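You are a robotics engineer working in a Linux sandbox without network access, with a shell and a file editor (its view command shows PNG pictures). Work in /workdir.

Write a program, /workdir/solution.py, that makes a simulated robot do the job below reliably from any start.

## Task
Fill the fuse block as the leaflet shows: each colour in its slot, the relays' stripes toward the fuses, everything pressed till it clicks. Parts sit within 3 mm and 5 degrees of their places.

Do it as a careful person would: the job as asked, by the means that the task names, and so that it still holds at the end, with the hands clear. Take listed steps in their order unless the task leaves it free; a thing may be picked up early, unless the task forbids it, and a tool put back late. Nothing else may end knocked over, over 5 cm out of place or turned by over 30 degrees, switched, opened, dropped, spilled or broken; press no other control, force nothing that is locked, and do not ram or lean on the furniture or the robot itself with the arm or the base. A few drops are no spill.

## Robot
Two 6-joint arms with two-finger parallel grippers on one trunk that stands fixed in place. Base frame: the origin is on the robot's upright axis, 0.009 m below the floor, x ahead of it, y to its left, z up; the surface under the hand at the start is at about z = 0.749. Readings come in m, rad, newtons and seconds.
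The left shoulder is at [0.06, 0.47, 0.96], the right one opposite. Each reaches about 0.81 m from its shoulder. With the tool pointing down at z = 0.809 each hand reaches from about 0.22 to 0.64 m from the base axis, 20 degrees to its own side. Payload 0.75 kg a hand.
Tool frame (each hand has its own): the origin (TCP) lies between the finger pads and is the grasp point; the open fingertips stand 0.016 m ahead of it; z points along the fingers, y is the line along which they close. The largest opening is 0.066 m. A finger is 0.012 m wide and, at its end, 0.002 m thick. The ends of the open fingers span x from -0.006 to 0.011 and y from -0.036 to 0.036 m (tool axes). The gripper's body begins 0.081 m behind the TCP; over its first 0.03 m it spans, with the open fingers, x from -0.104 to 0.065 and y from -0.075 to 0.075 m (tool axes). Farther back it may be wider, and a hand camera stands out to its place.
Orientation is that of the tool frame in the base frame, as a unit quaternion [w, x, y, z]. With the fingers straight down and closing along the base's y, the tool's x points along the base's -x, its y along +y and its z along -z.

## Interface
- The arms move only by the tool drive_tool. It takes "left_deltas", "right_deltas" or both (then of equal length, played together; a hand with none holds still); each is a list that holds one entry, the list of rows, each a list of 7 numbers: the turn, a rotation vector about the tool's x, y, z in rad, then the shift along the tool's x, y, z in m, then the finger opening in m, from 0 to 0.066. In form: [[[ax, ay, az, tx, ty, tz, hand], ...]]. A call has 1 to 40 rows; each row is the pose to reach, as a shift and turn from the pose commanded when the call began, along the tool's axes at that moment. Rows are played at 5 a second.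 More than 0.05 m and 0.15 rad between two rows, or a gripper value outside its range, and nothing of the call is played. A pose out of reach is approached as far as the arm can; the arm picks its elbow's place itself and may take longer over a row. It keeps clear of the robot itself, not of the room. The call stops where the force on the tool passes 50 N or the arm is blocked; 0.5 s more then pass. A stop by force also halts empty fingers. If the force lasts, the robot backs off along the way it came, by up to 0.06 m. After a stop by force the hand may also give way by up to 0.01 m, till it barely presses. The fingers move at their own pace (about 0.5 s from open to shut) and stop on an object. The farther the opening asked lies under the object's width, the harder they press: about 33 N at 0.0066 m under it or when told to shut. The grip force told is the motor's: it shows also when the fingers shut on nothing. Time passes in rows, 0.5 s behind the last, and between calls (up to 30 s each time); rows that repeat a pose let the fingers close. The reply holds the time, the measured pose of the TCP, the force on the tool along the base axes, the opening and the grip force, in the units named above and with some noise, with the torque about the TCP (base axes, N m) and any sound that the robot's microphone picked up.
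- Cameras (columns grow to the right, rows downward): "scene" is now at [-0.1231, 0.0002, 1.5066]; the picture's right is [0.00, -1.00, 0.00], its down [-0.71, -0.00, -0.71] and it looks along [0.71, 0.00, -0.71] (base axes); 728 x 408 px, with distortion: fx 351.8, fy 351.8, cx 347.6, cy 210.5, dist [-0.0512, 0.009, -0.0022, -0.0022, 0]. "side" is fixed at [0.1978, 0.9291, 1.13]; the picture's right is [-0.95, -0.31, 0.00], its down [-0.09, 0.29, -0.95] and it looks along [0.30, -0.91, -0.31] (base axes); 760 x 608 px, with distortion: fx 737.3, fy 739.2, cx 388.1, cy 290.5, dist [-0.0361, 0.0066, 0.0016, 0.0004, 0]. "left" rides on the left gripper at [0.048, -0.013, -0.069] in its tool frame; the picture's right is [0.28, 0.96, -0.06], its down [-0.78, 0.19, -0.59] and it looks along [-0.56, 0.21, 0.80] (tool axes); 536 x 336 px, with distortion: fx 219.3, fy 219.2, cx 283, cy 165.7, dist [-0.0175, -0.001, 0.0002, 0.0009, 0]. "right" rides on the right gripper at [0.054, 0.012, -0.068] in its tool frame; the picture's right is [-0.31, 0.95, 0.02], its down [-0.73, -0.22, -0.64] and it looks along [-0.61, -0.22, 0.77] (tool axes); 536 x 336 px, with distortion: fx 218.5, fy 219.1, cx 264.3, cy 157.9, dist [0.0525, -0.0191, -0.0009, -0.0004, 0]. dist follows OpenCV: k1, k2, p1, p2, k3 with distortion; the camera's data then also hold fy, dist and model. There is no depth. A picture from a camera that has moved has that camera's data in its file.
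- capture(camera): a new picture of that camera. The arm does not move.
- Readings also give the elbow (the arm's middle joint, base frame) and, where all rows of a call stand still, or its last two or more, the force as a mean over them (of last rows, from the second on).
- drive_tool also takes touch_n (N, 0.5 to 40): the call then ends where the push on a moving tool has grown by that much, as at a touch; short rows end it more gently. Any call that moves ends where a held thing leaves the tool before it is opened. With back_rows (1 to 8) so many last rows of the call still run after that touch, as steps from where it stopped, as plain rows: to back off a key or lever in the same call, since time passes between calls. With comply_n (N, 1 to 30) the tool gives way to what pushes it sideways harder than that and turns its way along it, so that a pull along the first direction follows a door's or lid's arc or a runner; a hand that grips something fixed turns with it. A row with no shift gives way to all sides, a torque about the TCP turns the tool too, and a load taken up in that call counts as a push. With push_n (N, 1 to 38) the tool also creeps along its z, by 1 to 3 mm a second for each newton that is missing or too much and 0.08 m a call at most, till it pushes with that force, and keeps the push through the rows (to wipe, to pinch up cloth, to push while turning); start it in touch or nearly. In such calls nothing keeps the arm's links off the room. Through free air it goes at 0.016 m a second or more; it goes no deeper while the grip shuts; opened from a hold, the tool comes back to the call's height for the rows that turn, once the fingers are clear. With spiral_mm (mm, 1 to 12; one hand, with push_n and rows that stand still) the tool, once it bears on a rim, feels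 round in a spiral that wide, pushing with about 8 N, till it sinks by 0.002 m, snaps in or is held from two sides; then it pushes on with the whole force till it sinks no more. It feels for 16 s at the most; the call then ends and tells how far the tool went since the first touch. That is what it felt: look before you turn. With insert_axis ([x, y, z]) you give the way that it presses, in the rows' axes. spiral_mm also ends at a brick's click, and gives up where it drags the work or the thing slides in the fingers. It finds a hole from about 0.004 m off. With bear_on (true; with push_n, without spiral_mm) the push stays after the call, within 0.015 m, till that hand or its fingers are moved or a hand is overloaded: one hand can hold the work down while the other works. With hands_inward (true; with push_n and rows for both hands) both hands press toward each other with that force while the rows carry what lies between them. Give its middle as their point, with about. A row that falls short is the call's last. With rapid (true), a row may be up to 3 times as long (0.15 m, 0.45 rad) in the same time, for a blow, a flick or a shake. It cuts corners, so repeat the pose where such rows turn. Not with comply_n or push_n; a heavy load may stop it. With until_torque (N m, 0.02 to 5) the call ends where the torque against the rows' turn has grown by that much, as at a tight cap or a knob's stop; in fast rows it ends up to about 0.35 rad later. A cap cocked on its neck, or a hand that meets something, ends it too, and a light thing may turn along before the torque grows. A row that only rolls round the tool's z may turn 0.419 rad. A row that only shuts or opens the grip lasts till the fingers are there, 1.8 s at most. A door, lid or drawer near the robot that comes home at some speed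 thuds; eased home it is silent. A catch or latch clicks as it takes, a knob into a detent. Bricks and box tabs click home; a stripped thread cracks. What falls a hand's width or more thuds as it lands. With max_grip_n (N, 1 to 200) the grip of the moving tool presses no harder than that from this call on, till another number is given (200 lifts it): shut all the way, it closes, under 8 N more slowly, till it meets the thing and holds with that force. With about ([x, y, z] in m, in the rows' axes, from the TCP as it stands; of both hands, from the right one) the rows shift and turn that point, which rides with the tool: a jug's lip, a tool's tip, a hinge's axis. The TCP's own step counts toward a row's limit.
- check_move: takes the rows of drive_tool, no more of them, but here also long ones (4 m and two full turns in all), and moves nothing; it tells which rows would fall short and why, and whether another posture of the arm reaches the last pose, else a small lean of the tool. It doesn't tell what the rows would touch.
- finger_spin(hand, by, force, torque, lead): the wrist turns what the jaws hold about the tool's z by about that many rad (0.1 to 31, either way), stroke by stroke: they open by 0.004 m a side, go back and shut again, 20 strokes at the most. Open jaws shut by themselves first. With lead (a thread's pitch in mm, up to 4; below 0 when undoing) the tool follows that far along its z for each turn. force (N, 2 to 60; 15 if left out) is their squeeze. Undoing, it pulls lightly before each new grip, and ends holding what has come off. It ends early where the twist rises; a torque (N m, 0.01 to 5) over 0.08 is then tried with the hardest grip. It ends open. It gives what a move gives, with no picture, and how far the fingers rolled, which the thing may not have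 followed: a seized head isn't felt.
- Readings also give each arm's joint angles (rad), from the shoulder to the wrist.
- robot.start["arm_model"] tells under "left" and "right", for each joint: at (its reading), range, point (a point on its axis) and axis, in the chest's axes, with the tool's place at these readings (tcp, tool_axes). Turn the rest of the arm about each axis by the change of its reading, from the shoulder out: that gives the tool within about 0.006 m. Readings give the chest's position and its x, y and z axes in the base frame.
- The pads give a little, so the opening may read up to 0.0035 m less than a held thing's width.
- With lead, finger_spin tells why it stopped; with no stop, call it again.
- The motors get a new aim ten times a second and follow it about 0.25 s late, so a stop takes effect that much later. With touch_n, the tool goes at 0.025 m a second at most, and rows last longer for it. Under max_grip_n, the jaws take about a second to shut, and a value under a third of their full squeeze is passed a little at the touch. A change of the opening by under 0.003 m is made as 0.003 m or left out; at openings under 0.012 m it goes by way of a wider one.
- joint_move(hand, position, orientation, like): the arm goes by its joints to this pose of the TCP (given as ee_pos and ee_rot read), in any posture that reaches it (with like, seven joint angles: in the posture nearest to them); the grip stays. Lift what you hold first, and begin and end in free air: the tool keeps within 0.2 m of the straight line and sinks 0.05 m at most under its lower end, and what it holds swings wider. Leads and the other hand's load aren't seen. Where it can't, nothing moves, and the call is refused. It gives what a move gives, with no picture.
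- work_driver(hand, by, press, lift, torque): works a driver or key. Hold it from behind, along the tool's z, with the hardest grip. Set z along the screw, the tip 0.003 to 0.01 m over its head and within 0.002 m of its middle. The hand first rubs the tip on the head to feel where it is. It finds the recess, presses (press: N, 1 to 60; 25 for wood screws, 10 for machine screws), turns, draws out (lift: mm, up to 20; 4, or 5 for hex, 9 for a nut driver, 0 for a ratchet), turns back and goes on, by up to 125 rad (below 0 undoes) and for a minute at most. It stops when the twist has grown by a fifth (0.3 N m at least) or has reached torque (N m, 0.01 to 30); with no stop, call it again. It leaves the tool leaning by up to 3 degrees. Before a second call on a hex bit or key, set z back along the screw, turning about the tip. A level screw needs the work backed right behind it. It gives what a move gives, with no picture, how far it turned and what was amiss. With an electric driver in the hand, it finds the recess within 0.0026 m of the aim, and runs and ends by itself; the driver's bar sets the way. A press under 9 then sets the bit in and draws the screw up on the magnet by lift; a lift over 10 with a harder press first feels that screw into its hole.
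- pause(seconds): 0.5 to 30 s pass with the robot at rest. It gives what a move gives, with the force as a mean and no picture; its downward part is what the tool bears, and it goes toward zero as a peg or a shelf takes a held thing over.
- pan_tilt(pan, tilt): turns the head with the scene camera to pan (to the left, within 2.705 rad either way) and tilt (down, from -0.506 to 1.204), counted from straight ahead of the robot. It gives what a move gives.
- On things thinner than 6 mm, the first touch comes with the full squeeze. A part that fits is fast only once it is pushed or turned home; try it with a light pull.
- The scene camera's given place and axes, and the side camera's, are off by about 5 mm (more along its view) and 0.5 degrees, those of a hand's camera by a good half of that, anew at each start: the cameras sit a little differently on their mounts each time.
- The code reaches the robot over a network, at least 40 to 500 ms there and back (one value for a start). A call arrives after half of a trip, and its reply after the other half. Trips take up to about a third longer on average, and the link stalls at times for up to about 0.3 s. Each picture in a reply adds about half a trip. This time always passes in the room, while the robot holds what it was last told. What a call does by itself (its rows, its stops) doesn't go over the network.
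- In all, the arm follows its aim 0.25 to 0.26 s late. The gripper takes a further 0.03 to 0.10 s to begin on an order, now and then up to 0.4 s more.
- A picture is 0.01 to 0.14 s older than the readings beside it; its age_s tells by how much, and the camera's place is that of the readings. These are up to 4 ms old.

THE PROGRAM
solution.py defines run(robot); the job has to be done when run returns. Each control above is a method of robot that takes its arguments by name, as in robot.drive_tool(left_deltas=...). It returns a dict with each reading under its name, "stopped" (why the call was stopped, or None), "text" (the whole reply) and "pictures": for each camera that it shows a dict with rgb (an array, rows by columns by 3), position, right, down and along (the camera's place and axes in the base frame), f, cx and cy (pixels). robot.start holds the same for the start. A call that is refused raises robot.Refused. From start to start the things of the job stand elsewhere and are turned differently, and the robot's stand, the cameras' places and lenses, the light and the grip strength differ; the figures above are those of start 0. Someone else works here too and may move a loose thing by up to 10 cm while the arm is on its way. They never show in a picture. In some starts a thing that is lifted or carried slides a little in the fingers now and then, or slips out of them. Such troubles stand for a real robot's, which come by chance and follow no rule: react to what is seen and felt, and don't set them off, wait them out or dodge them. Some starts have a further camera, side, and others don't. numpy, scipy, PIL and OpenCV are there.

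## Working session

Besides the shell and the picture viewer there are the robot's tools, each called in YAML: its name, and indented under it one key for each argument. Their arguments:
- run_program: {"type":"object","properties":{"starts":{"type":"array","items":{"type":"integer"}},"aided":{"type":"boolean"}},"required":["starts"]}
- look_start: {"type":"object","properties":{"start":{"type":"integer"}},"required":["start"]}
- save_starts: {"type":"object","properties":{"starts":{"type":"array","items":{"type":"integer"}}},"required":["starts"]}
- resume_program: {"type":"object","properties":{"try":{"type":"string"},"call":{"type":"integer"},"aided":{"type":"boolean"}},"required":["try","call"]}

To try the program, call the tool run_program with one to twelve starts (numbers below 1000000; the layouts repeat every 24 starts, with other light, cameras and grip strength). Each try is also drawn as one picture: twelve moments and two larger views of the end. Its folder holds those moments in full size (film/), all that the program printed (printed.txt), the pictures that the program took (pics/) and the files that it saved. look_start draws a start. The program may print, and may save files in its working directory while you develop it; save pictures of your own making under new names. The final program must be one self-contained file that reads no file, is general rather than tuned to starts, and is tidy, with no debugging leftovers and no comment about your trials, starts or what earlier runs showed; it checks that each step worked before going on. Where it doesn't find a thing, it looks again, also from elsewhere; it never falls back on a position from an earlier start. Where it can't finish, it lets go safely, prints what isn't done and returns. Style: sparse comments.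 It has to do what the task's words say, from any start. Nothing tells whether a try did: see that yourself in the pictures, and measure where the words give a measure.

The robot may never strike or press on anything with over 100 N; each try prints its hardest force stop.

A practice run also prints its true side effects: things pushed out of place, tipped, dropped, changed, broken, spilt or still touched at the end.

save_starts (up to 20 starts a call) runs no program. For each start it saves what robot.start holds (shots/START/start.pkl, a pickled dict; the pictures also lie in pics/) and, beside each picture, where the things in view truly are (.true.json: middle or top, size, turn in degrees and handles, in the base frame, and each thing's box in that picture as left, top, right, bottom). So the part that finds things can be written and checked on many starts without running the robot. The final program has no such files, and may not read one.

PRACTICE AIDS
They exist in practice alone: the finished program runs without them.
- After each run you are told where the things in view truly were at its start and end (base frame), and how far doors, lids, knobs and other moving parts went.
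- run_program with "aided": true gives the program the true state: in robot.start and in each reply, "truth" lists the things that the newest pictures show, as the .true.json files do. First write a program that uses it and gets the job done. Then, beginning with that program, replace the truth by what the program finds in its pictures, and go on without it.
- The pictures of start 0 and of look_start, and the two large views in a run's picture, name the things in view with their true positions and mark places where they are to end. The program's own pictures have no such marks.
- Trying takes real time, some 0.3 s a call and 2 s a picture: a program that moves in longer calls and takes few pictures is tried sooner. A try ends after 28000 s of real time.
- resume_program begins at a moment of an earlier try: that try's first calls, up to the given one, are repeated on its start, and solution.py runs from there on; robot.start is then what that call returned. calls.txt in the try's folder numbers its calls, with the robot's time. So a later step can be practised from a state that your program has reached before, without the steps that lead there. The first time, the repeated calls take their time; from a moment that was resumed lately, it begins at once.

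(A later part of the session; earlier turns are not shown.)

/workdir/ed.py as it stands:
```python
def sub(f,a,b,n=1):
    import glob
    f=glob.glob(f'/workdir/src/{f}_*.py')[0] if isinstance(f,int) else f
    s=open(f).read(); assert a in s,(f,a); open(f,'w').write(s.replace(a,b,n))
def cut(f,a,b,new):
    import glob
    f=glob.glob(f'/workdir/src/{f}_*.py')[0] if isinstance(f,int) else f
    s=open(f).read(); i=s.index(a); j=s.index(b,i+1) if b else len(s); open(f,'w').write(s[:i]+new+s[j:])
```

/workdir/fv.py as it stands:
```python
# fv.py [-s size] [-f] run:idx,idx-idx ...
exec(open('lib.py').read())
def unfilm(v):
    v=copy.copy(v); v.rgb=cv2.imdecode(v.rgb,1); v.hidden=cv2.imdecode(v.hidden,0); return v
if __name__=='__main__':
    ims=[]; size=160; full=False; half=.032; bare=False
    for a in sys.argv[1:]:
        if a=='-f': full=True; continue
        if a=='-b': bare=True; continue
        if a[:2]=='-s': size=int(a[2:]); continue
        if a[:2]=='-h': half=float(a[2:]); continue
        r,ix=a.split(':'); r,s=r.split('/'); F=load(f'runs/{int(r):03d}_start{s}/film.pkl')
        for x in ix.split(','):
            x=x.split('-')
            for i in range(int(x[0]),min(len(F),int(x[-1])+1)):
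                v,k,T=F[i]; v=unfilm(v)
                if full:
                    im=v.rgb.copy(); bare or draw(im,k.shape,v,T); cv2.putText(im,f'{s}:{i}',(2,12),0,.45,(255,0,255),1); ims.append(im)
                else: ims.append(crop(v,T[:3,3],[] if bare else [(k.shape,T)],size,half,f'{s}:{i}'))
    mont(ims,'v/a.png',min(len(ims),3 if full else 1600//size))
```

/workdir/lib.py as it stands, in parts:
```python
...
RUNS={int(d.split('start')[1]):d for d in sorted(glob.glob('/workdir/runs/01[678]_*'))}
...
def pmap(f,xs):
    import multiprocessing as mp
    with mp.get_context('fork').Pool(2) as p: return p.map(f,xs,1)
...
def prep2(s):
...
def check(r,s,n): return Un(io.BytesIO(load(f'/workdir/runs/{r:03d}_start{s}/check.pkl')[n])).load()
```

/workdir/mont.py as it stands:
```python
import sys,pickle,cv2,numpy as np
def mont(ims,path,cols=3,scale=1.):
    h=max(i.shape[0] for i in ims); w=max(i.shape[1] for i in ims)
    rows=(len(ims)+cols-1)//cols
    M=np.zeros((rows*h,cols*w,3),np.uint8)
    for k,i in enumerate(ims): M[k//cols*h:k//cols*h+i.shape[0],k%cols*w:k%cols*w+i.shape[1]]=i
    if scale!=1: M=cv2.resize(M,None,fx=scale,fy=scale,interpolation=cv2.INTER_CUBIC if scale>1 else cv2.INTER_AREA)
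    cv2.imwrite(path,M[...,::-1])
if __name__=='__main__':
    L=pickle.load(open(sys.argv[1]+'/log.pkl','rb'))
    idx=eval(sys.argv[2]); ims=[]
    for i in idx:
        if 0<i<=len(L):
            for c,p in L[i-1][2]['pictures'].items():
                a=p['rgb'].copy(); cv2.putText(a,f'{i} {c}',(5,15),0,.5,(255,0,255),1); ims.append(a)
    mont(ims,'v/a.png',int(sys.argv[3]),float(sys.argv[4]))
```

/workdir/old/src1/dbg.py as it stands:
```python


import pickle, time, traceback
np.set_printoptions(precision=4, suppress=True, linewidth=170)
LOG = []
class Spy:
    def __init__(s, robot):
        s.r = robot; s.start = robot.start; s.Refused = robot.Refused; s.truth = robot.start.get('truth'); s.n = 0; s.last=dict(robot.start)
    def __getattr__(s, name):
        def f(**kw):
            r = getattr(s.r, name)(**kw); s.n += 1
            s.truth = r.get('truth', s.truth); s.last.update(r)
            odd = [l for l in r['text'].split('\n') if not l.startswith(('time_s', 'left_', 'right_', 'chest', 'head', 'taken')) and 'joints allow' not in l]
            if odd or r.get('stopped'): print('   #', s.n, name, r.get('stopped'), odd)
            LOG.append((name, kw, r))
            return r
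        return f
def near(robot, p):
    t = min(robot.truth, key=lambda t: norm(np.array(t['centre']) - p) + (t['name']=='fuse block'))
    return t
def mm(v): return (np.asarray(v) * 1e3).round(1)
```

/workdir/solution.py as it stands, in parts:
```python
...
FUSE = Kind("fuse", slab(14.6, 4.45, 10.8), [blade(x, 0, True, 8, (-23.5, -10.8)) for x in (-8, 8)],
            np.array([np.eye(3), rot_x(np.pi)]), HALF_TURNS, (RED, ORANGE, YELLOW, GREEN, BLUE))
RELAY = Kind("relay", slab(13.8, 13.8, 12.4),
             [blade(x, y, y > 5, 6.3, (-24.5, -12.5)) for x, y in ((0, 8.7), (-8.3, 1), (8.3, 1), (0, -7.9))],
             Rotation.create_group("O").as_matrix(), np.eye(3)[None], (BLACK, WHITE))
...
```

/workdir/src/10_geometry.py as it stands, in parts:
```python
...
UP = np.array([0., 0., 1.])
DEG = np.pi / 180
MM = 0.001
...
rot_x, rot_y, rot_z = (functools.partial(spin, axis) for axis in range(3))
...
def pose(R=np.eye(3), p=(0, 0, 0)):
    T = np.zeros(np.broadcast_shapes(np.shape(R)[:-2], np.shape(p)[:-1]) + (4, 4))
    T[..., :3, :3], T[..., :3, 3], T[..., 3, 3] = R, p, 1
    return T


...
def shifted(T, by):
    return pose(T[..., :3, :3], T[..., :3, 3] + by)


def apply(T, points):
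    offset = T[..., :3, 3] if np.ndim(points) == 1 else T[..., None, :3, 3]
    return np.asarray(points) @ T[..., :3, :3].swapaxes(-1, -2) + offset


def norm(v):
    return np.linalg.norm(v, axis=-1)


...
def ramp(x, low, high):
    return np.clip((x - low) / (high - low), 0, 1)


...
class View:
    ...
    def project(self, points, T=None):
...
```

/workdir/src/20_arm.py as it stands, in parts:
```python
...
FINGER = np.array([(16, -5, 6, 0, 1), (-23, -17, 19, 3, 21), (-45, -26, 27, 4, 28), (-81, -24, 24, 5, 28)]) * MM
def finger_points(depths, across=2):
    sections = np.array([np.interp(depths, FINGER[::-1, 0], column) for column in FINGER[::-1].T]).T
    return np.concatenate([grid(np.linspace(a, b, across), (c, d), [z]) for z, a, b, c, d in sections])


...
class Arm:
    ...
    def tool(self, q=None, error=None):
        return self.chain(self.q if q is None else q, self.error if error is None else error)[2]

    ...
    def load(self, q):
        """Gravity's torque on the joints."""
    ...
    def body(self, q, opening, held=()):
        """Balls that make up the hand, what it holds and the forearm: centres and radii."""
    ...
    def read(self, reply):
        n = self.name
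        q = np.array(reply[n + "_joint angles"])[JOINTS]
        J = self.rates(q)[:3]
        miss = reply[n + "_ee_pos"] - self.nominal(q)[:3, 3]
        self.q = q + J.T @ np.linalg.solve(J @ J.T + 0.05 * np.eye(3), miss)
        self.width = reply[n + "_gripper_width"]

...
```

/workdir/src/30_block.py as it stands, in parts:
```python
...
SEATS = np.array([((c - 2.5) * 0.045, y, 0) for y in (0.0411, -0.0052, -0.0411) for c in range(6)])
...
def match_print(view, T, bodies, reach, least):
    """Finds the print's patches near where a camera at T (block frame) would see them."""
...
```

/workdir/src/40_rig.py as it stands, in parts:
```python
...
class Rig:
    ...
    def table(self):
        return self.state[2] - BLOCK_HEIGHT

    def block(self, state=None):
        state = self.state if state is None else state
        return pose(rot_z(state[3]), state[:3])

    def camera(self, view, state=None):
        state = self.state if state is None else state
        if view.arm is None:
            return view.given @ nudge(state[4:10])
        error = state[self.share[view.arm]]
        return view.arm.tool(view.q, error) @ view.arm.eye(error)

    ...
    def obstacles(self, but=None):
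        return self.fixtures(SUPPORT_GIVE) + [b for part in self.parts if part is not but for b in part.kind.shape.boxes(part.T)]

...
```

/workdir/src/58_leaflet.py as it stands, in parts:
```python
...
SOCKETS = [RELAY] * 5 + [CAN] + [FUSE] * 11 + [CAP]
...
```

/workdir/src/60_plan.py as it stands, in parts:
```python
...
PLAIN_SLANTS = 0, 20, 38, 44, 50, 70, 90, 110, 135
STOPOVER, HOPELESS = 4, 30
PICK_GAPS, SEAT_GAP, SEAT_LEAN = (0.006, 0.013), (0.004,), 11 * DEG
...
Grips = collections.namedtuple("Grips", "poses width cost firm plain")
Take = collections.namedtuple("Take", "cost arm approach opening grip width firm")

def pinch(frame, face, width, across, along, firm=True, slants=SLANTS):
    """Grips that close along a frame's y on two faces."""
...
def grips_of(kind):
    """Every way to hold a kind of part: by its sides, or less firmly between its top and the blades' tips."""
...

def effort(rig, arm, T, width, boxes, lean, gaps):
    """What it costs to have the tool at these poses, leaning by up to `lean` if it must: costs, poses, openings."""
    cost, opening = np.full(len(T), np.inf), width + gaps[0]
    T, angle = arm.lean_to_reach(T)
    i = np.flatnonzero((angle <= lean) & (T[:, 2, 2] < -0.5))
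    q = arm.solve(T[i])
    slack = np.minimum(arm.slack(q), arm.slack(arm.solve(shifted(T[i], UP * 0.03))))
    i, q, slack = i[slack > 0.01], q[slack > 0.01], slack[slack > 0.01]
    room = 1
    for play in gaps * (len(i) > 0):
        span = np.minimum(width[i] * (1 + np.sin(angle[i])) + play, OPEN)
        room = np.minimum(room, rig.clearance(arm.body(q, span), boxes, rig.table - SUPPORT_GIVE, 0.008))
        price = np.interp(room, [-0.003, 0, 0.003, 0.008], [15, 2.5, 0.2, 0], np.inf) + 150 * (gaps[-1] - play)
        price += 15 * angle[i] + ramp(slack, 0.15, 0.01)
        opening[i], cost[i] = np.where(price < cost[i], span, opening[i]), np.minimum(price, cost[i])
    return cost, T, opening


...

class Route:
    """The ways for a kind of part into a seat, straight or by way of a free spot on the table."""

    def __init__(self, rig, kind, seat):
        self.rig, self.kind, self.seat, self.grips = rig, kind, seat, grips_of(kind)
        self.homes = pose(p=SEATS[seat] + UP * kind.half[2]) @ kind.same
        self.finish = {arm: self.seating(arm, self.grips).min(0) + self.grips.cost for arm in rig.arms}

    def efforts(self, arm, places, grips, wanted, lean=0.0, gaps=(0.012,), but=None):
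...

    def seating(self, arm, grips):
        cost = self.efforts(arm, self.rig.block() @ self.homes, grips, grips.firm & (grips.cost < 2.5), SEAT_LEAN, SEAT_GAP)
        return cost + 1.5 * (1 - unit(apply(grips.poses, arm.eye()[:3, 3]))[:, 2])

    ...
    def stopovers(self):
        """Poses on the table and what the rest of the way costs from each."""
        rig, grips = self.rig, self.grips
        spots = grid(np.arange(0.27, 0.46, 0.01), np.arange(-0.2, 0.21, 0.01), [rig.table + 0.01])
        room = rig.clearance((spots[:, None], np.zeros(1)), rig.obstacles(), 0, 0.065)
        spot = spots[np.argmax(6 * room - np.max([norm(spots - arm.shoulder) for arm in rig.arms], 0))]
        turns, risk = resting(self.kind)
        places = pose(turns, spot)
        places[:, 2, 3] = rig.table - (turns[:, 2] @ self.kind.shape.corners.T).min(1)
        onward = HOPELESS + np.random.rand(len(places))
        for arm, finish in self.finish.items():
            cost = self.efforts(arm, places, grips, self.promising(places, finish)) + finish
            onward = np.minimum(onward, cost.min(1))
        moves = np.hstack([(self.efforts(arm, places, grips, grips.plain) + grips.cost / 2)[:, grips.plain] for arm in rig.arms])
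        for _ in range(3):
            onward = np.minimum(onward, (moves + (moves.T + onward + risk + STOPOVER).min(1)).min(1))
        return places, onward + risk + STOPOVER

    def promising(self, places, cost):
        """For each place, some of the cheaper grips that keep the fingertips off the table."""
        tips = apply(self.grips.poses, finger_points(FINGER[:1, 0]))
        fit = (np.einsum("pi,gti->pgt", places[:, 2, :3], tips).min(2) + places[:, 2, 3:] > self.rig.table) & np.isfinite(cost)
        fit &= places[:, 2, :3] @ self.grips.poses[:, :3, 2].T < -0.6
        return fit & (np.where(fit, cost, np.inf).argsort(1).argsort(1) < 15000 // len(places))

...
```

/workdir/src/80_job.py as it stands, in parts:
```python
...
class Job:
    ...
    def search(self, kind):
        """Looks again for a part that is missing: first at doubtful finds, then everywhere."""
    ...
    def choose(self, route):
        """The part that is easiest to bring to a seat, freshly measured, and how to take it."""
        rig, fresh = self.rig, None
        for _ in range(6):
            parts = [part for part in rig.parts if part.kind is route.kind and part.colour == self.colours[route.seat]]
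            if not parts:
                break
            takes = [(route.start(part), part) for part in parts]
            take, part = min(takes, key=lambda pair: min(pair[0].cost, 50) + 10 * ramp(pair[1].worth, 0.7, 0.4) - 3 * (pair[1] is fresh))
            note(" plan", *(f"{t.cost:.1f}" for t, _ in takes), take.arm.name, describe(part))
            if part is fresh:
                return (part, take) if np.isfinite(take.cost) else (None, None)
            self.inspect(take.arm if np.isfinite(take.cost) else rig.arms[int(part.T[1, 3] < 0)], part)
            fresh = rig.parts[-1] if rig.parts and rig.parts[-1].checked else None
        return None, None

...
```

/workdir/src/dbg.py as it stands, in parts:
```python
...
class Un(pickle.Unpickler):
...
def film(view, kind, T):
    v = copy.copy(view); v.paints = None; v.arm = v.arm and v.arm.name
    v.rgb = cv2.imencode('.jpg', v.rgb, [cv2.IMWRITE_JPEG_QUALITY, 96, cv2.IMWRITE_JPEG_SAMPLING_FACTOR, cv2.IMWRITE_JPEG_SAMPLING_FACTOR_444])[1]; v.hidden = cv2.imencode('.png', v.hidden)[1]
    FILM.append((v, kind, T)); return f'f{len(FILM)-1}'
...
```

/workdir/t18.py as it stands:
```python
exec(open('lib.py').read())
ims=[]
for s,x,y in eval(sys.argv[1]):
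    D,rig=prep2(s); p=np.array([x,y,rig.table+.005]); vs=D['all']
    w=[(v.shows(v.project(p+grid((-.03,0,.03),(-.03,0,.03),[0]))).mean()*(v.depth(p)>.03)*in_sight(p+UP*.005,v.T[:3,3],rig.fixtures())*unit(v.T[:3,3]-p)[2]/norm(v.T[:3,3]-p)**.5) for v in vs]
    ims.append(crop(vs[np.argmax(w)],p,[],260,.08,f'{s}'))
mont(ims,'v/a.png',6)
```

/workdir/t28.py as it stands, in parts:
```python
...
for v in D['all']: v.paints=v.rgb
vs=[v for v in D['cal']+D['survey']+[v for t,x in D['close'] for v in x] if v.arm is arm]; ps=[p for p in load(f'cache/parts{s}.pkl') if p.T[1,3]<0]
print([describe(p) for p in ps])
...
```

```bash
cd /workdir && python3 t18.py "[(0,.71,.28),(4,.63,.11),(6,.57,.1),(11,.25,.3),(19,.7,.38),(34,.61,.04),(7,.73,-.18),(11,.57,.25),(22,.68,.22),(22,.554,-.258),(18,.479,-.114),(15,.696,.419),(13,.52,.22)]"; python3 - <<'E'
import json,glob
T={}
for f in glob.glob('/workdir/shots/13/pics/*.true.json'):
    for t in json.load(open(f))['things']: T[tuple(t['centre'])]=t
for t in T.values(): print(t['name'],t['centre'],t.get('tilt'))
E
```

```text
fuse block [0.542, 0.064, 0.776] 0
cube relay [0.653, -0.368, 0.756] 90
cube relay [0.55, -0.206, 0.771] 0
cube relay [0.545, -0.151, 0.771] 0
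cube relay [0.403, -0.21, 0.756] 90
cube relay [0.687, -0.236, 0.756] 90
flasher can [0.421, -0.167, 0.757] 90
blade fuse [0.381, 0.393, 0.753] 112
blade fuse [0.44, 0.408, 0.751] 90
blade fuse [0.59, 0.419, 0.746] 90
blade fuse [0.332, 0.214, 0.746] 90
blade fuse [0.428, -0.001, 0.746] 90
blade fuse [0.448, 0.247, 0.76] 53
blade fuse [0.461, 0.312, 0.769] 0
blade fuse [0.505, 0.317, 0.769] 0
blade fuse [0.69, 0.375, 0.746] 90
```

View /workdir/v/a.png

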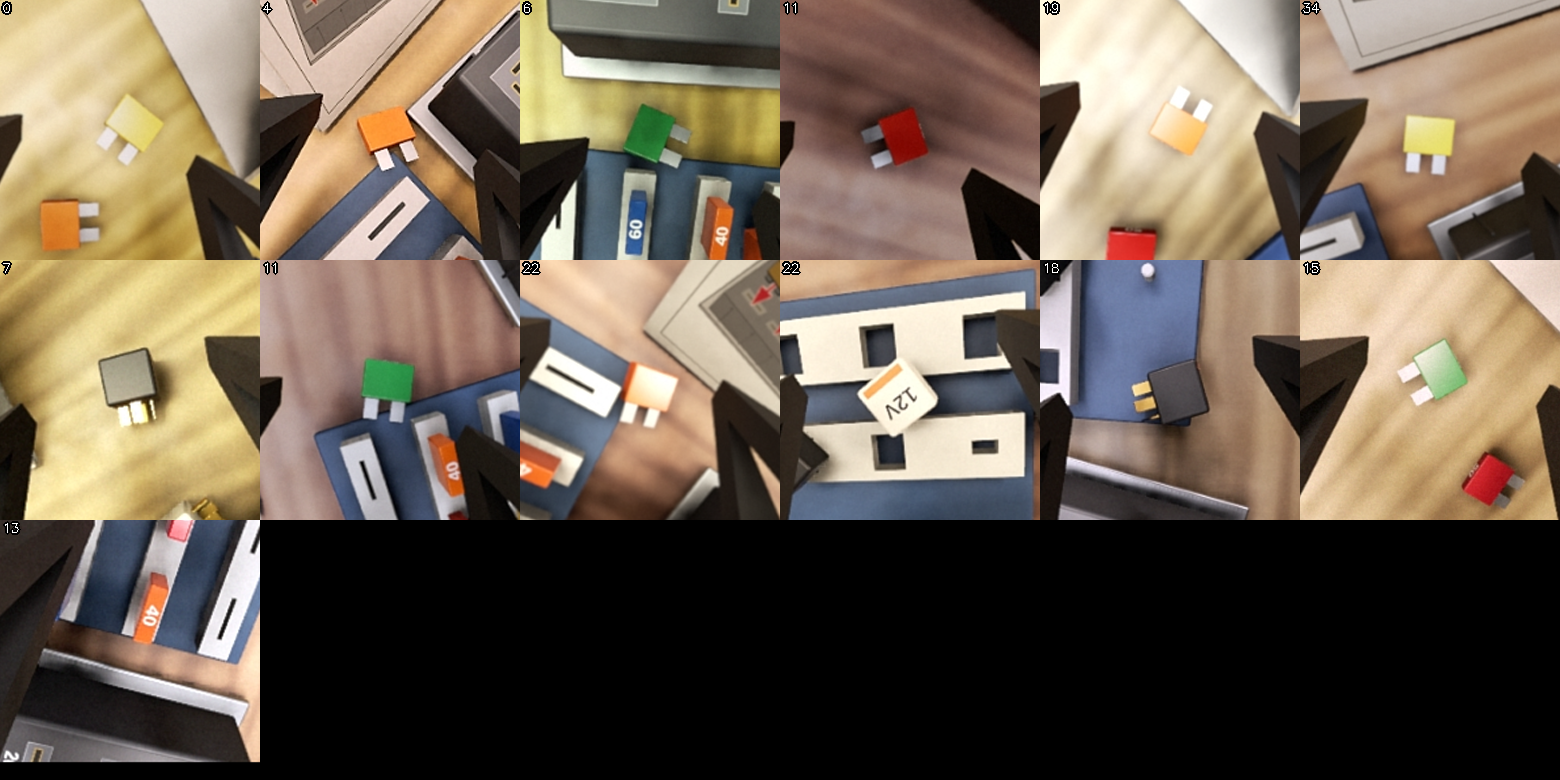

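```bash
cd /workdir && cat > t30.py <<'E'
exec(open('lib.py').read())
def one(s):
    D,rig=prep2(s); rig.parts=[]; out=[]
    for seat in [5]+list(range(5))+list(range(6,18)):
        kind=SOCKETS[seat]; r=Route(rig,kind,seat); pl,on=r.stopovers
        if on.min()>8: out.append((seat,round(float(on.min()),1),apply(rig.block(),SEATS[seat])[:2].round(2)))
        rig.seated[seat]=kind,r.homes[0]
    print(s,rig.state[:2].round(2),round(rig.state[3]/DEG),*out)
pmap(one,eval(sys.argv[1]) if sys.argv[1:] else sorted(RUNS))
E
python3 t30.py; python3 - <<'E'
exec(open('/workdir/lib.py').read())
D,rig=prep2(13)
mont([v.rgb for v in D['cal'][::2]+D['survey'][:3]+D['leaf']],'v/a.png',3)
E
```

```text
0 [0.5  0.04] -88
1 [0.46 0.03] -108
2 [ 0.5  -0.13] -99
3 [ 0.49 -0.03] -103
4 [ 0.52 -0.03] -104
5 [0.53 0.02] -84
6 [ 0.55 -0.08] -90
7 [0.5  0.12] -86
8 [0.55 0.01] -83
9 [ 0.54 -0.08] -108
11 [0.53 0.05] 129 (6, 13.2, array([ 0.61, -0.03])) (7, 19.3, array([0.58, 0.  ])) (8, 12.7, array([0.55, 0.04])) (9, 9.0, array([0.52, 0.07])) (12, 8.1, array([ 0.63, -0.01])) (13, 34.0, array([0.61, 0.02]))
12 [0.49 0.  ] -86
13 [0.55 0.02] -85
14 [ 0.58 -0.08] -89
15 [0.51 0.08] -92
16 [0.5  0.09] -64
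17 [0.5  0.01] -82
18 [0.49 0.09] -90
19 [0.5  0.13] -92
20 [ 0.51 -0.01] -90
21 [0.47 0.06] -107
22 [0.57 0.02] -96
23 [0.56 0.03] -93
34 [ 0.51 -0.11] -79
```

View /workdir/v/a.png

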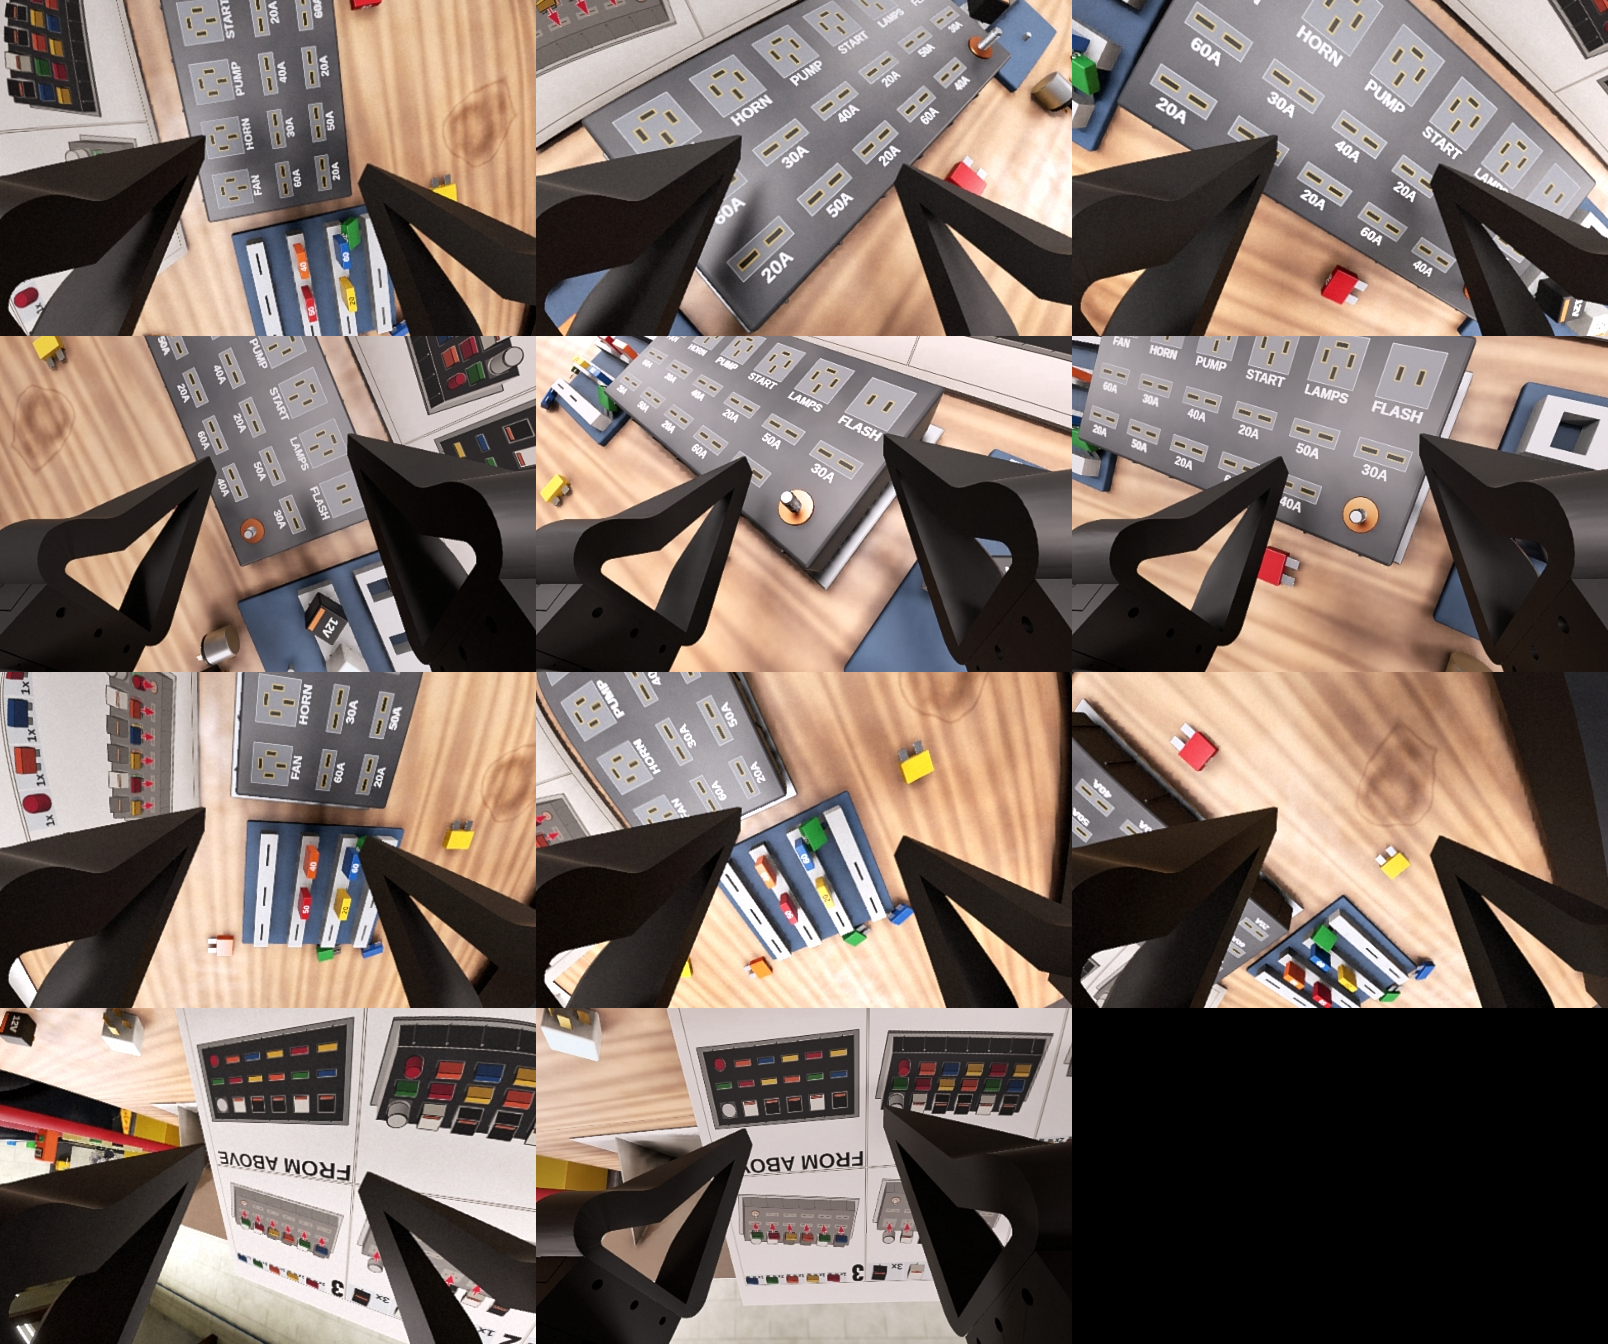

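```bash
cd /workdir && mkdir -p old/v21 && cp src/* old/v21/ && cat > e4.py <<'E'
from ed import *
sub(60,'STOPOVER, HOPELESS = 4, 30','STOPOVER, AWKWARD, HOPELESS = 4, 12, 30')
sub(60,'"cost arm approach opening grip width firm")','"cost arm approach opening grip width firm askew")')
sub(60,'def effort(rig','''def grips_askew(part):
    """Grips from all round, however they meet the faces; they only serve to shift a part as it lies."""
    sets = []
    for yaw in np.arange(0, 180, 7.5) * DEG:
        frame = inv(part.T) @ pose(rot_z(yaw), part.T[:3, 3])
        x, y, z = apply(inv(frame), part.kind.shape.points).T
        y = y[abs(x) < 0.008]
        sets.append(pinch(frame @ pose(p=[0, (y.max() + y.min()) / 2, 0]), (0.008, z.max()), np.ptp(y), (-3, 0, 3),
                          z.max() / MM * np.array([0, 0.3, 0.6]), False, np.arange(0, 58, 4)))
    grips = Grips(*map(np.concatenate, zip(*sets)))
    return grips._replace(cost=grips.cost + 2)


def effort(rig''')
cut(60,'class Route:','    def seating','''def homes_of(seat):
    return pose(p=SEATS[seat] + UP * SOCKETS[seat].half[2]) @ SOCKETS[seat].same


class Route:
    """The ways into a seat once the earlier ones are filled, straight or by way of a free spot on the table."""

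    def __init__(self, rig, seat, earlier=()):
        self.rig, self.kind, self.seat, self.grips = rig, SOCKETS[seat], seat, grips_of(SOCKETS[seat])
        self.homes, self.takes = homes_of(seat), {}
        self.neighbours = [SOCKETS[other].body.boxes(rig.block() @ homes_of(other)[0])[0] for other in earlier]
        self.finish = {arm: self.seating(arm, self.grips).min(0) + self.grips.cost for arm in rig.arms}

    def efforts(self, arm, places, grips, wanted, lean=0.0, gaps=(0.012,), but=None):
        """The cost of each wanted pair of a place of the part and a grip."""
        down = places[:, 2, :3] @ grips.poses[:, :3, 2].T < -0.5
        i, j = np.nonzero(wanted & down)
        cost, boxes = np.full(down.shape, np.inf), self.rig.obstacles(but) + self.neighbours
        for k in np.array_split(np.arange(len(i)), len(i) // 700 + 1):
            T = places[i[k]] @ grips.poses[j[k]]
            cost[i[k], j[k]] = effort(self.rig, arm, T, grips.width[j[k]], boxes, lean, gaps)[0]
        return cost

''')
cut(60,'    def promising',None,'''    def promising(self, places, grips, cost):
        """For each place, some of the cheaper grips that keep the fingertips off the table."""
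        tips = apply(grips.poses, finger_points(FINGER[:1, 0]))
        fit = (np.einsum("pi,gti->pgt", places[:, 2, :3], tips).min(2) + places[:, 2, 3:] > self.rig.table) & np.isfinite(cost)
        fit &= places[:, 2, :3] @ grips.poses[:, :3, 2].T < -0.6
        return fit & (np.where(fit, cost, np.inf).argsort(1).argsort(1) < 15000 // len(places))

    def stopovers_for(self, part, askew):
        places, onward = self.stopovers
        alike = places[:, 2, :3] @ part.T[2, :3]
        return places, onward + 100 * askew * (alike.max() - alike)

    def best_take(self, part, askew):
        grips = grips_askew(part) if askew else self.grips
        lean, options = (7 if self.kind is FUSE else 20 if self.kind is RELAY or askew else 7) * DEG, []
        takes = {arm: self.efforts(arm, part.T[None], grips, True, lean, PICK_GAPS, part)[0] for arm in self.rig.arms}
        for arm, take in takes.items():
            take += sum(2 * ramp(norm((grips.poses - failed)[:, :3, :3]).max(1), 0.3, 0) for failed in part.failed)
            options.append((take + (np.inf if askew else self.finish[arm]), arm))
        if min(cost.min() for cost, _ in options) > min((take + grips.cost).min() for take in takes.values()) + STOPOVER:
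            places, onward = self.stopovers_for(part, askew)
            best = np.argsort(onward)[:60]
            for arm, take in takes.items():
                put = self.efforts(arm, places[best], grips, self.promising(places[best], grips, take + grips.cost))
                options.append(((put + onward[best, None]).min(0) + take + grips.cost, arm))
        cost, arm = min(options, key=lambda option: option[0].min())
        i = cost.argmin()
        _, T, opening = effort(self.rig, arm, part.T @ grips.poses[[i]], grips.width[[i]], self.rig.obstacles(part), lean, PICK_GAPS)
        return Take(cost[i], arm, inv(part.T) @ T[0], opening[0], grips.poses[i], grips.width[i], grips.firm[i], askew)

    def start(self, part):
        """The best way to take a part."""
        if part not in self.takes:
            takes = [self.best_take(part, False)]
            if takes[0].cost > AWKWARD:
                takes.append(self.best_take(part, True))
            self.takes[part] = min(takes, key=lambda take: take.cost)
        return self.takes[part]

    def destination(self, hold, seat_allowed):
        """Where a held part goes next: its home in the block's frame, or else a pose on the table."""
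        grip = Grips(*(np.array([value]) for value in (inv(hold.T), hold.take.width, 0, hold.take.firm and seat_allowed, True)))
        seating = self.seating(hold.arm, grip)[:, 0]
        if seating.min() > STOPOVER:
            places, onward = self.stopovers_for(hold.part, hold.take.askew)
            put = self.efforts(hold.arm, shifted(places, UP * 0.002), grip, True, 3 * DEG)[:, 0] + onward
            if put.min() < seating.min():
                return None, places[put.argmin()]
        return self.homes[seating.argmin()] if np.isfinite(seating.min()) else None, None
''')
sub(60,'self.promising(places, finish)','self.promising(places, grips, finish)')
sub(60,'(7 if self.kind is FUSE else 20 if self.kind is RELAY or askew else 7)','(20 if self.kind is RELAY and not askew else 7)')
E
python3 e4.py; cat > t11.py <<'E'
exec(open('lib.py').read())
COL=[5,6,5,5,6,6, 4,3,1,2,0,3, 2,0,2,4,1,0]; WANT=list(zip(SOCKETS,COL))
def one(s):
    D,rig=prep2(s); rig.parts=[p for p in load(f'cache/parts{s}.pkl') if p.worth>.58 and p.T[0,3]<.8]; t0=time.time(); out=[]; tot=0
    for p in rig.parts: p.failed=[]
    order=[5]+list(range(5))+list(range(6,18))
    for n,seat in enumerate(order):
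        kind,c=WANT[seat]; R=[Route(rig,o,order[n:order.index(o)]) for o in order[n:] if WANT[o]==WANT[seat]]; r=R[0]
        ps=sorted([p for p in rig.parts if p.kind is kind],key=lambda p:p.colour!=c)
        if ps:
            ps=[p for p in ps if p.colour==ps[0].colour]; R=R[:len(ps)]
            p=ps[linear_sum_assignment(np.minimum([[x.start(p).cost for p in ps] for x in R],60))[1][0]]; t=r.start(p)
            rig.parts.remove(p); fin=min(f.min() for f in r.finish.values()); tot+=min(t.cost,60)
            if t.cost>11 or fin>2.5 or t.askew:
                keep=rig.parts; rig.parts=[]; c1=Route(rig,seat).start(p).cost; rig.parts=keep
                keep=rig.seated; rig.seated={}; c2=Route(rig,seat).start(p).cost; rig.seated=keep
                e=effort(rig,t.arm,(p.T@t.grip)[None],np.array([t.width]),rig.obstacles(),.4,PICK_GAPS)[0][0]
                out.append(f"{t.cost:.1f}"+'z'*(not t.firm)+'A'*t.askew+f'[{seat} e{e:.1f} alone{c1:.1f} empty{c2:.1f} {p.T[:2,3].round(2)} {p.T[2,2]:.1f}]')
        rig.seated[seat]=kind,r.homes[0]
    print(s,round(time.time()-t0),round(tot),*out)
pmap(one,eval(sys.argv[1]) if sys.argv[1:] else sorted(RUNS))
E
timeout 570 python3 t11.py
```

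```text
0 48 72 18.7zA[12 e0.3 alone18.7 empty18.7 [0.71 0.28] -0.0]
1 50 67 13.8[1 e1.6 alone13.8 empty13.8 [ 0.62 -0.22] -0.0]
2 34 62 17.6z[11 e1.9 alone17.6 empty17.6 [0.71 0.25] -0.0]
3 36 54
4 29 60 20.6zA[16 e6.1 alone20.6 empty20.6 [0.63 0.11] -0.1]
5 28 51
6 34 73 12.4zA[11 e0.1 alone12.3 empty12.4 [0.57 0.1 ] -0.1]
7 41 74 21.1zA[2 e1.0 alone19.0 empty21.0 [ 0.73 -0.18] 0.0]
8 41 76 12.5[0 e0.2 alone12.5 empty12.5 [ 0.68 -0.24] 0.0]
9 41 72 19.2zA[1 e0.2 alone16.2 empty19.1 [ 0.57 -0.27] -1.0] 14.9z[16 e3.1 alone14.9 empty14.9 [0.57 0.1 ] -0.0]
12 38 57
11 51 109 20.8[7 e0.3 alone20.8 empty8.2 [0.57 0.25] -0.2]
13 33 74 11.5[0 e0.6 alone11.5 empty11.5 [ 0.55 -0.15] 1.0] 16.3[1 e3.2 alone16.3 empty16.2 [ 0.69 -0.24] 0.0]
14 45 95 13.6[0 e0.4 alone13.6 empty13.6 [ 0.68 -0.42] 0.0] 6.4[1 e1.2 alone6.2 empty5.5 [ 0.54 -0.34] 1.0] 12.2zA[11 e0.2 alone12.2 empty12.2 [0.7  0.35] -0.0] 13.0z[15 e2.9 alone13.0 empty13.0 [0.72 0.22] -0.0]
15 32 60
16 29 64
17 42 61 12.8[2 e0.1 alone12.8 empty12.3 [ 0.7  -0.32] -0.0]
18 52 103 10.4zA[5 e0.4 alone10.4 empty10.4 [ 0.71 -0.19] 0.0] 17.9[4 e5.1 alone17.9 empty17.9 [ 0.61 -0.09] 0.7] 11.9z[12 e1.7 alone11.9 empty11.9 [0.54 0.28] -0.0]
19 46 79 13.1zA[16 e1.2 alone13.3 empty13.1 [0.7  0.38] 0.0]
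20 35 77 14.5[1 e5.3 alone14.5 empty14.3 [ 0.69 -0.28] -0.0]
21 35 73
22 26 66
34 32 102 inf[9 einf alone17.6 emptyinf [0.61 0.04] 0.0]
23 42 72 19.9z[2 e0.1 alone19.9 empty19.7 [ 0.66 -0.28] -0.0]
```

```bash
cd /workdir && grep -h -B1 " block 0" runs/020_start{0,2,4}/notes.txt | cut -c1-120 | head -50; grep -h " block " runs/020_start*/notes.txt | awk '{print $4}' | sort -n | uniq -c | tr '\n' ' '; echo; grep -h " hover " runs/020_start*/notes.txt | python3 -c "
import sys,re,numpy as np
A=np.array([[float(l.split()[3])]+[float(x) for x in re.search(r'\[(.*)\]',l).group(1).split()] for l in sys.stdin]); print(np.percentile(A[:,0],[0,2,10,50]),np.sort(np.linalg.norm(A[:,1:],axis=1))[::-1][:20].round(1),A[:,1:].std(0))"; python3 fv.py -f 20/2:24,114,117,123,149,161
```

```text
180 312.8   held 0.83 [ 0.3 -0.1 -0.3] [ 0. -0.  0.] f25
180 312.8   block 0 0.7 [0. 0. 0. 0.]
--
183 309.3   held 0.77 [ 0.5  0.2 -1.3] [-0.  -0.2  0.1] f25
183 309.3   block 0 1.1 [0. 0. 0. 0.]
--
546 880.2   held 0.86 [-0.3  0.1  0.7] [0.  0.2 0. ] f114
546 880.2   block 0 3.8 [0. 0. 0. 0.]
550 887.3   held 0.85 [-0.1 -0.   0.5] [ 0.   0.1 -0. ] f115
550 887.3   block 0 2.4 [0. 0. 0. 0.]
554 894.0   held 0.84 [-0.1 -0.   0.2] [ 0.   0.1 -0.1] f116
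554 894.0   block 0 2.2 [0. 0. 0. 0.]
558 903.3   held 0.84 [-0.  0. -0.] [-0.  -0.   0.1] f117
558 903.3   block 0 0.9 [0. 0. 0. 0.]
--
588 947.4   held 0.71 [ 0.2 -0.  -0.4] [-0. -0. -0.] f124
588 947.4   block 0 14.3 [0. 0. 0. 0.]
--
695 1124.5   held 0.81 [-0.3 -0.1  0.4] [ 0.   0.3 -0. ] f150
695 1124.5   block 0 5.1 [0. 0. 0. 0.]
--
744 1212.8   held 0.74 [-1.  -0.   0.5] [-0.   0.4  0. ] f161
744 1212.8   block 0 5.1 [0. 0. 0. 0.]
750 1222.8   held 0.8 [-0.3 -0.1  0.5] [-0.   0.4  0. ] f162
750 1222.8   block 0 15471.3 [0. 0. 0. 0.]
756 1232.2   held 0.8 [-0.2 -0.1  0.4] [-0.   0.3  0. ] f163
756 1232.2   block 0 11568.9 [0. 0. 0. 0.]
762 1244.7   held 0.76 [ 0.3  0.  -0.4] [-0.  -0.   0.1] f164
762 1244.7   block 0 9204.6 [0. 0. 0. 0.]
--
520 840.9   held 0.66 [6.6 0.1 5.9] [ 0.3 -2.6 -0.6] f98
520 840.9   block 0 41.2 [0. 0. 0. 0.]
--
623 1045.0   held 0.89 [-0.  -0.1  0.2] [ 0. -0.  0.] f124
623 1045.0   block 0 3.1 [0. 0. 0. 0.]
--
629 1055.3   held 0.86 [-0.1  0.   0. ] [-0.   0.   0.1] f126
629 1055.3   block 0 2.1 [0. 0. 0. 0.]
     16 0      15 3      23 4      41 5      30 6      36 7      19 8      15 9      13 10      11 11      11 12      10 13       1 14       4 15       6 16       4 17       1 18       5 19       3 20       1 21       2 23       2 24       2 25       2 26       1 27       1 28 
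[0.47   0.5592 0.706  0.84  ] [7.5 4.6 4.  3.8 3.6 3.3 3.3 3.3 3.3 3.2 3.2 3.2 3.1 3.1 2.9 2.9 2.7 2.6
 2.5 2.5] [0.83921484 1.14435519 1.27272567]
```

View /workdir/v/a.png

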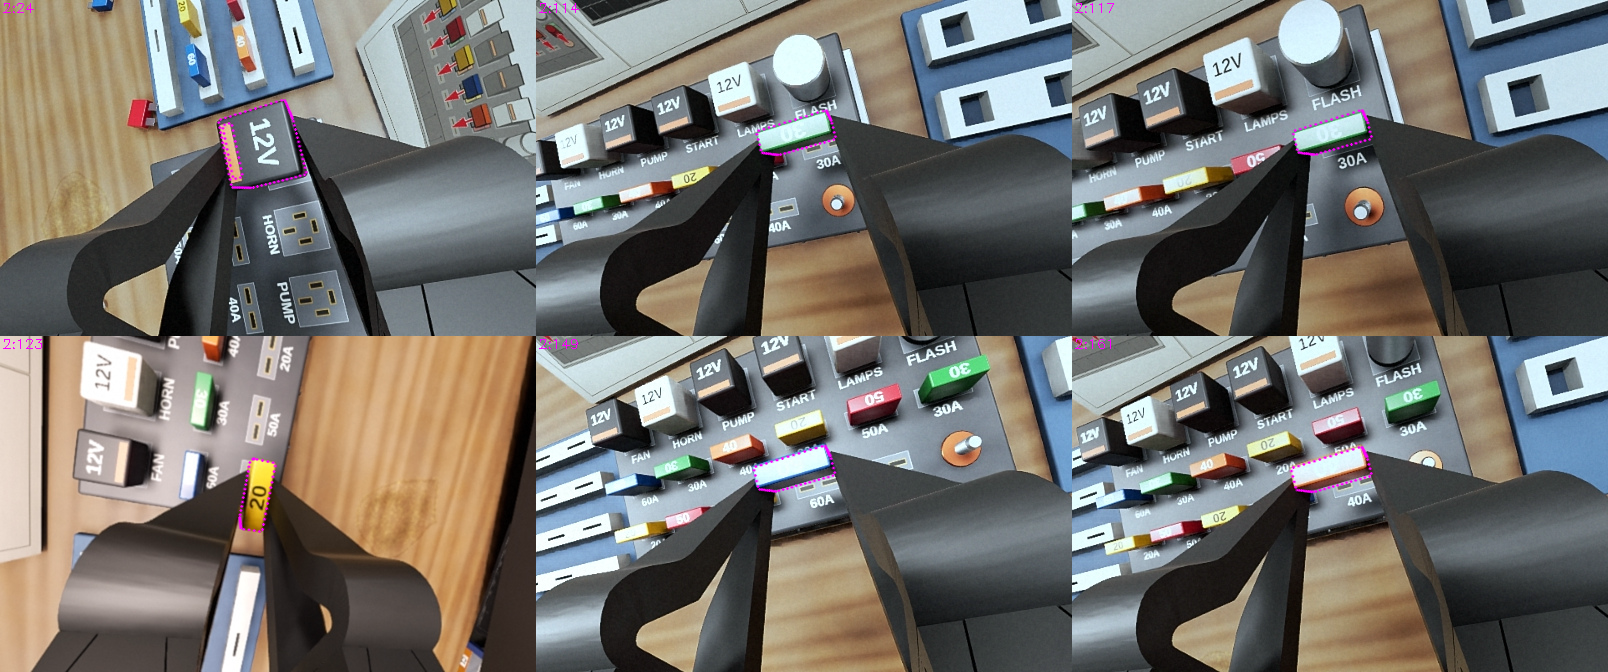

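```bash
cd /workdir && cat > t31.py <<'E'
exec(open('fv.py').read().split("if __name__")[0])
import re
def cases(r,s):
    d=f'runs/{r:03d}_start{s}'; F=load(d+'/film.pkl'); C=load(d+'/check.pkl'); L=open(d+'/notes.txt').read().split('\n'); keys=sorted(C)
    for a,b in zip(L,L[1:]):
        if ' block ' in b and ' held ' in a:
            n=int(a.split()[0]); k=max(x for x in keys if x<=n); job=Un(io.BytesIO(C[k])).load(); i=int(a.split()[-1][1:]); v,kind,T=F[i]; v=unfilm(v)
            v.arm=job.rig.arms[v.arm=='right']; v.T=job.rig.camera(v); yield i,int(b.split()[3]),job.rig,v,[apply(v.arm.tool(v.q)@T,kind.shape.corners)]
if __name__=='__main__':
  for s in (0,2,4):
    for i,c,rig,v,held in cases(20,s):
        if c: continue
        B=rig.block(); bodies=[apply(T,k.shape.solids[0]) for k,T in rig.seated.values()]+[apply(inv(B),b) for b in held]; T=inv(B)@v.T
        print(s,i)
        for reach,least in ((20,.6),(8,.6),(8,.72)):
            f=match_print(v,T,bodies,reach,least); print('  ',reach,least,(f[:,3:]-v.project(f[:,:3],T)).round(1).tolist())
E
python3 t31.py
```

```text
0 25
   20 0.6 [[-0.3, -0.1], [-0.3, -0.1]]
   8 0.6 [[-0.3, -0.1], [-0.3, -0.1]]
   8 0.72 [[-0.3, -0.1], [-0.3, -0.1]]
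2 25
   20 0.6 [[-0.6, 0.1], [-0.4, -0.0], [-0.1, 0.8]]
   8 0.6 [[-0.6, 0.1], [-0.4, -0.0], [-0.1, 0.8]]
   8 0.72 [[-0.4, -0.0], [-0.1, 0.8]]
2 114
   20 0.6 [[0.7, -0.1], [0.3, -0.6], [0.2, -0.7]]
   8 0.6 [[0.7, -0.1], [0.3, -0.6], [0.2, -0.7]]
   8 0.72 [[0.3, -0.6], [0.2, -0.7]]
2 115
   20 0.6 [[0.8, 0.1], [0.1, -0.2]]
   8 0.6 [[0.8, 0.1], [0.1, -0.2]]
   8 0.72 [[0.1, -0.2]]
2 116
   20 0.6 [[0.9, -0.6], [0.2, -0.9]]
   8 0.6 [[0.9, -0.6], [0.2, -0.9]]
   8 0.72 [[0.2, -0.9]]
2 117
   20 0.6 [[0.4, -0.2], [0.3, -0.3]]
   8 0.6 [[0.4, -0.2], [0.3, -0.3]]
   8 0.72 [[0.4, -0.2], [0.3, -0.3]]
2 124
   20 0.6 [[0.8, -0.2], [0.7, -0.2], [-0.1, -0.2], [-0.3, -0.4]]
   8 0.6 [[0.8, -0.2], [0.7, -0.2], [-0.1, -0.2], [-0.3, -0.4]]
   8 0.72 [[-0.1, -0.2], [-0.3, -0.4]]
2 150
   20 0.6 [[0.1, 1.3], [0.2, 1.1], [-0.0, 1.3], [-0.2, 1.1], [-0.3, 1.1], [-0.5, 0.2]]
   8 0.6 [[0.1, 1.3], [0.2, 1.1], [-0.0, 1.3], [-0.2, 1.1], [-0.3, 1.1], [-0.5, 0.2]]
   8 0.72 [[-0.3, 1.1], [-0.5, 0.2]]
2 161
   20 0.6 [[0.8, 0.5], [0.8, -0.7], [0.9, 1.5], [0.6, 0.7], [0.8, -0.2], [0.3, -1.1]]
   8 0.6 [[0.8, 0.5], [0.8, -0.7], [0.9, 1.5], [0.6, 0.7], [0.8, -0.2], [0.3, -1.1]]
   8 0.72 [[0.3, -1.1]]
2 162
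   20 0.6 [[2.1, -0.4], [2.2, -1.6], [2.7, 0.2], [1.7, -0.3], [2.1, -1.0], [1.3, -1.8]]
   8 0.6 [[2.1, -0.4], [2.2, -1.6], [2.7, 0.2], [1.7, -0.3], [2.1, -1.0], [1.3, -1.8]]
   8 0.72 [[1.3, -1.8]]
2 163
   20 0.6 [[15.3, 15.0], [0.6, -0.7], [0.8, -1.8], [0.3, 0.0], [0.4, -0.6], [0.4, -1.1], [0.8, -1.4], [0.1, -2.2]]
   8 0.6 [[0.6, -0.7], [0.8, -1.8], [0.3, 0.0], [0.4, -0.6], [0.4, -1.1], [0.8, -1.4], [0.1, -2.2]]
   8 0.72 [[0.1, -2.2]]
2 164
   20 0.6 [[0.9, 0.1], [1.2, -0.6], [0.9, -0.2], [0.4, -0.9]]
   8 0.6 [[0.9, 0.1], [1.2, -0.6], [0.9, -0.2], [0.4, -0.9]]
   8 0.72 [[0.4, -0.9]]
4 98
   20 0.6 [[-5.9, 2.2], [-5.1, 3.1], [-7.2, 2.4], [-4.1, 4.1], [-4.7, 4.2], [-7.3, 2.6], [-8.1, 2.4], [-4.8, 4.9], [-5.9, 4.7]]
   8 0.6 [[-5.9, 2.2], [-5.1, 3.1], [-7.2, 2.4], [-4.1, 4.1], [-4.7, 4.2], [-7.3, 2.6], [-4.8, 4.9], [-5.9, 4.7]]
   8 0.72 [[-5.9, 2.2], [-7.2, 2.4], [-4.7, 4.2], [-7.3, 2.6], [-4.8, 4.9], [-5.9, 4.7]]
4 124
   20 0.6 [[9.8, 16.7], [8.7, 17.9], [-0.1, 0.4], [0.4, 0.2], [0.4, -0.0]]
   8 0.6 [[-0.1, 0.5], [-0.1, 0.4], [0.4, 0.2], [0.4, -0.0]]
   8 0.72 [[0.4, 0.2], [0.4, -0.0]]
4 126
   20 0.6 [[0.9, 17.2], [-1.0, 0.6], [-0.8, 0.4], [-0.7, 0.4], [-0.2, 0.4], [-1.0, 0.7], [0.0, 0.2]]
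   8 0.6 [[-1.0, 0.7], [-1.0, 0.6], [-0.8, 0.4], [-0.7, 0.4], [-0.2, 0.4], [-1.0, 0.7], [0.0, 0.2]]
   8 0.72 [[-1.0, 0.7], [-0.2, 0.4]]
```

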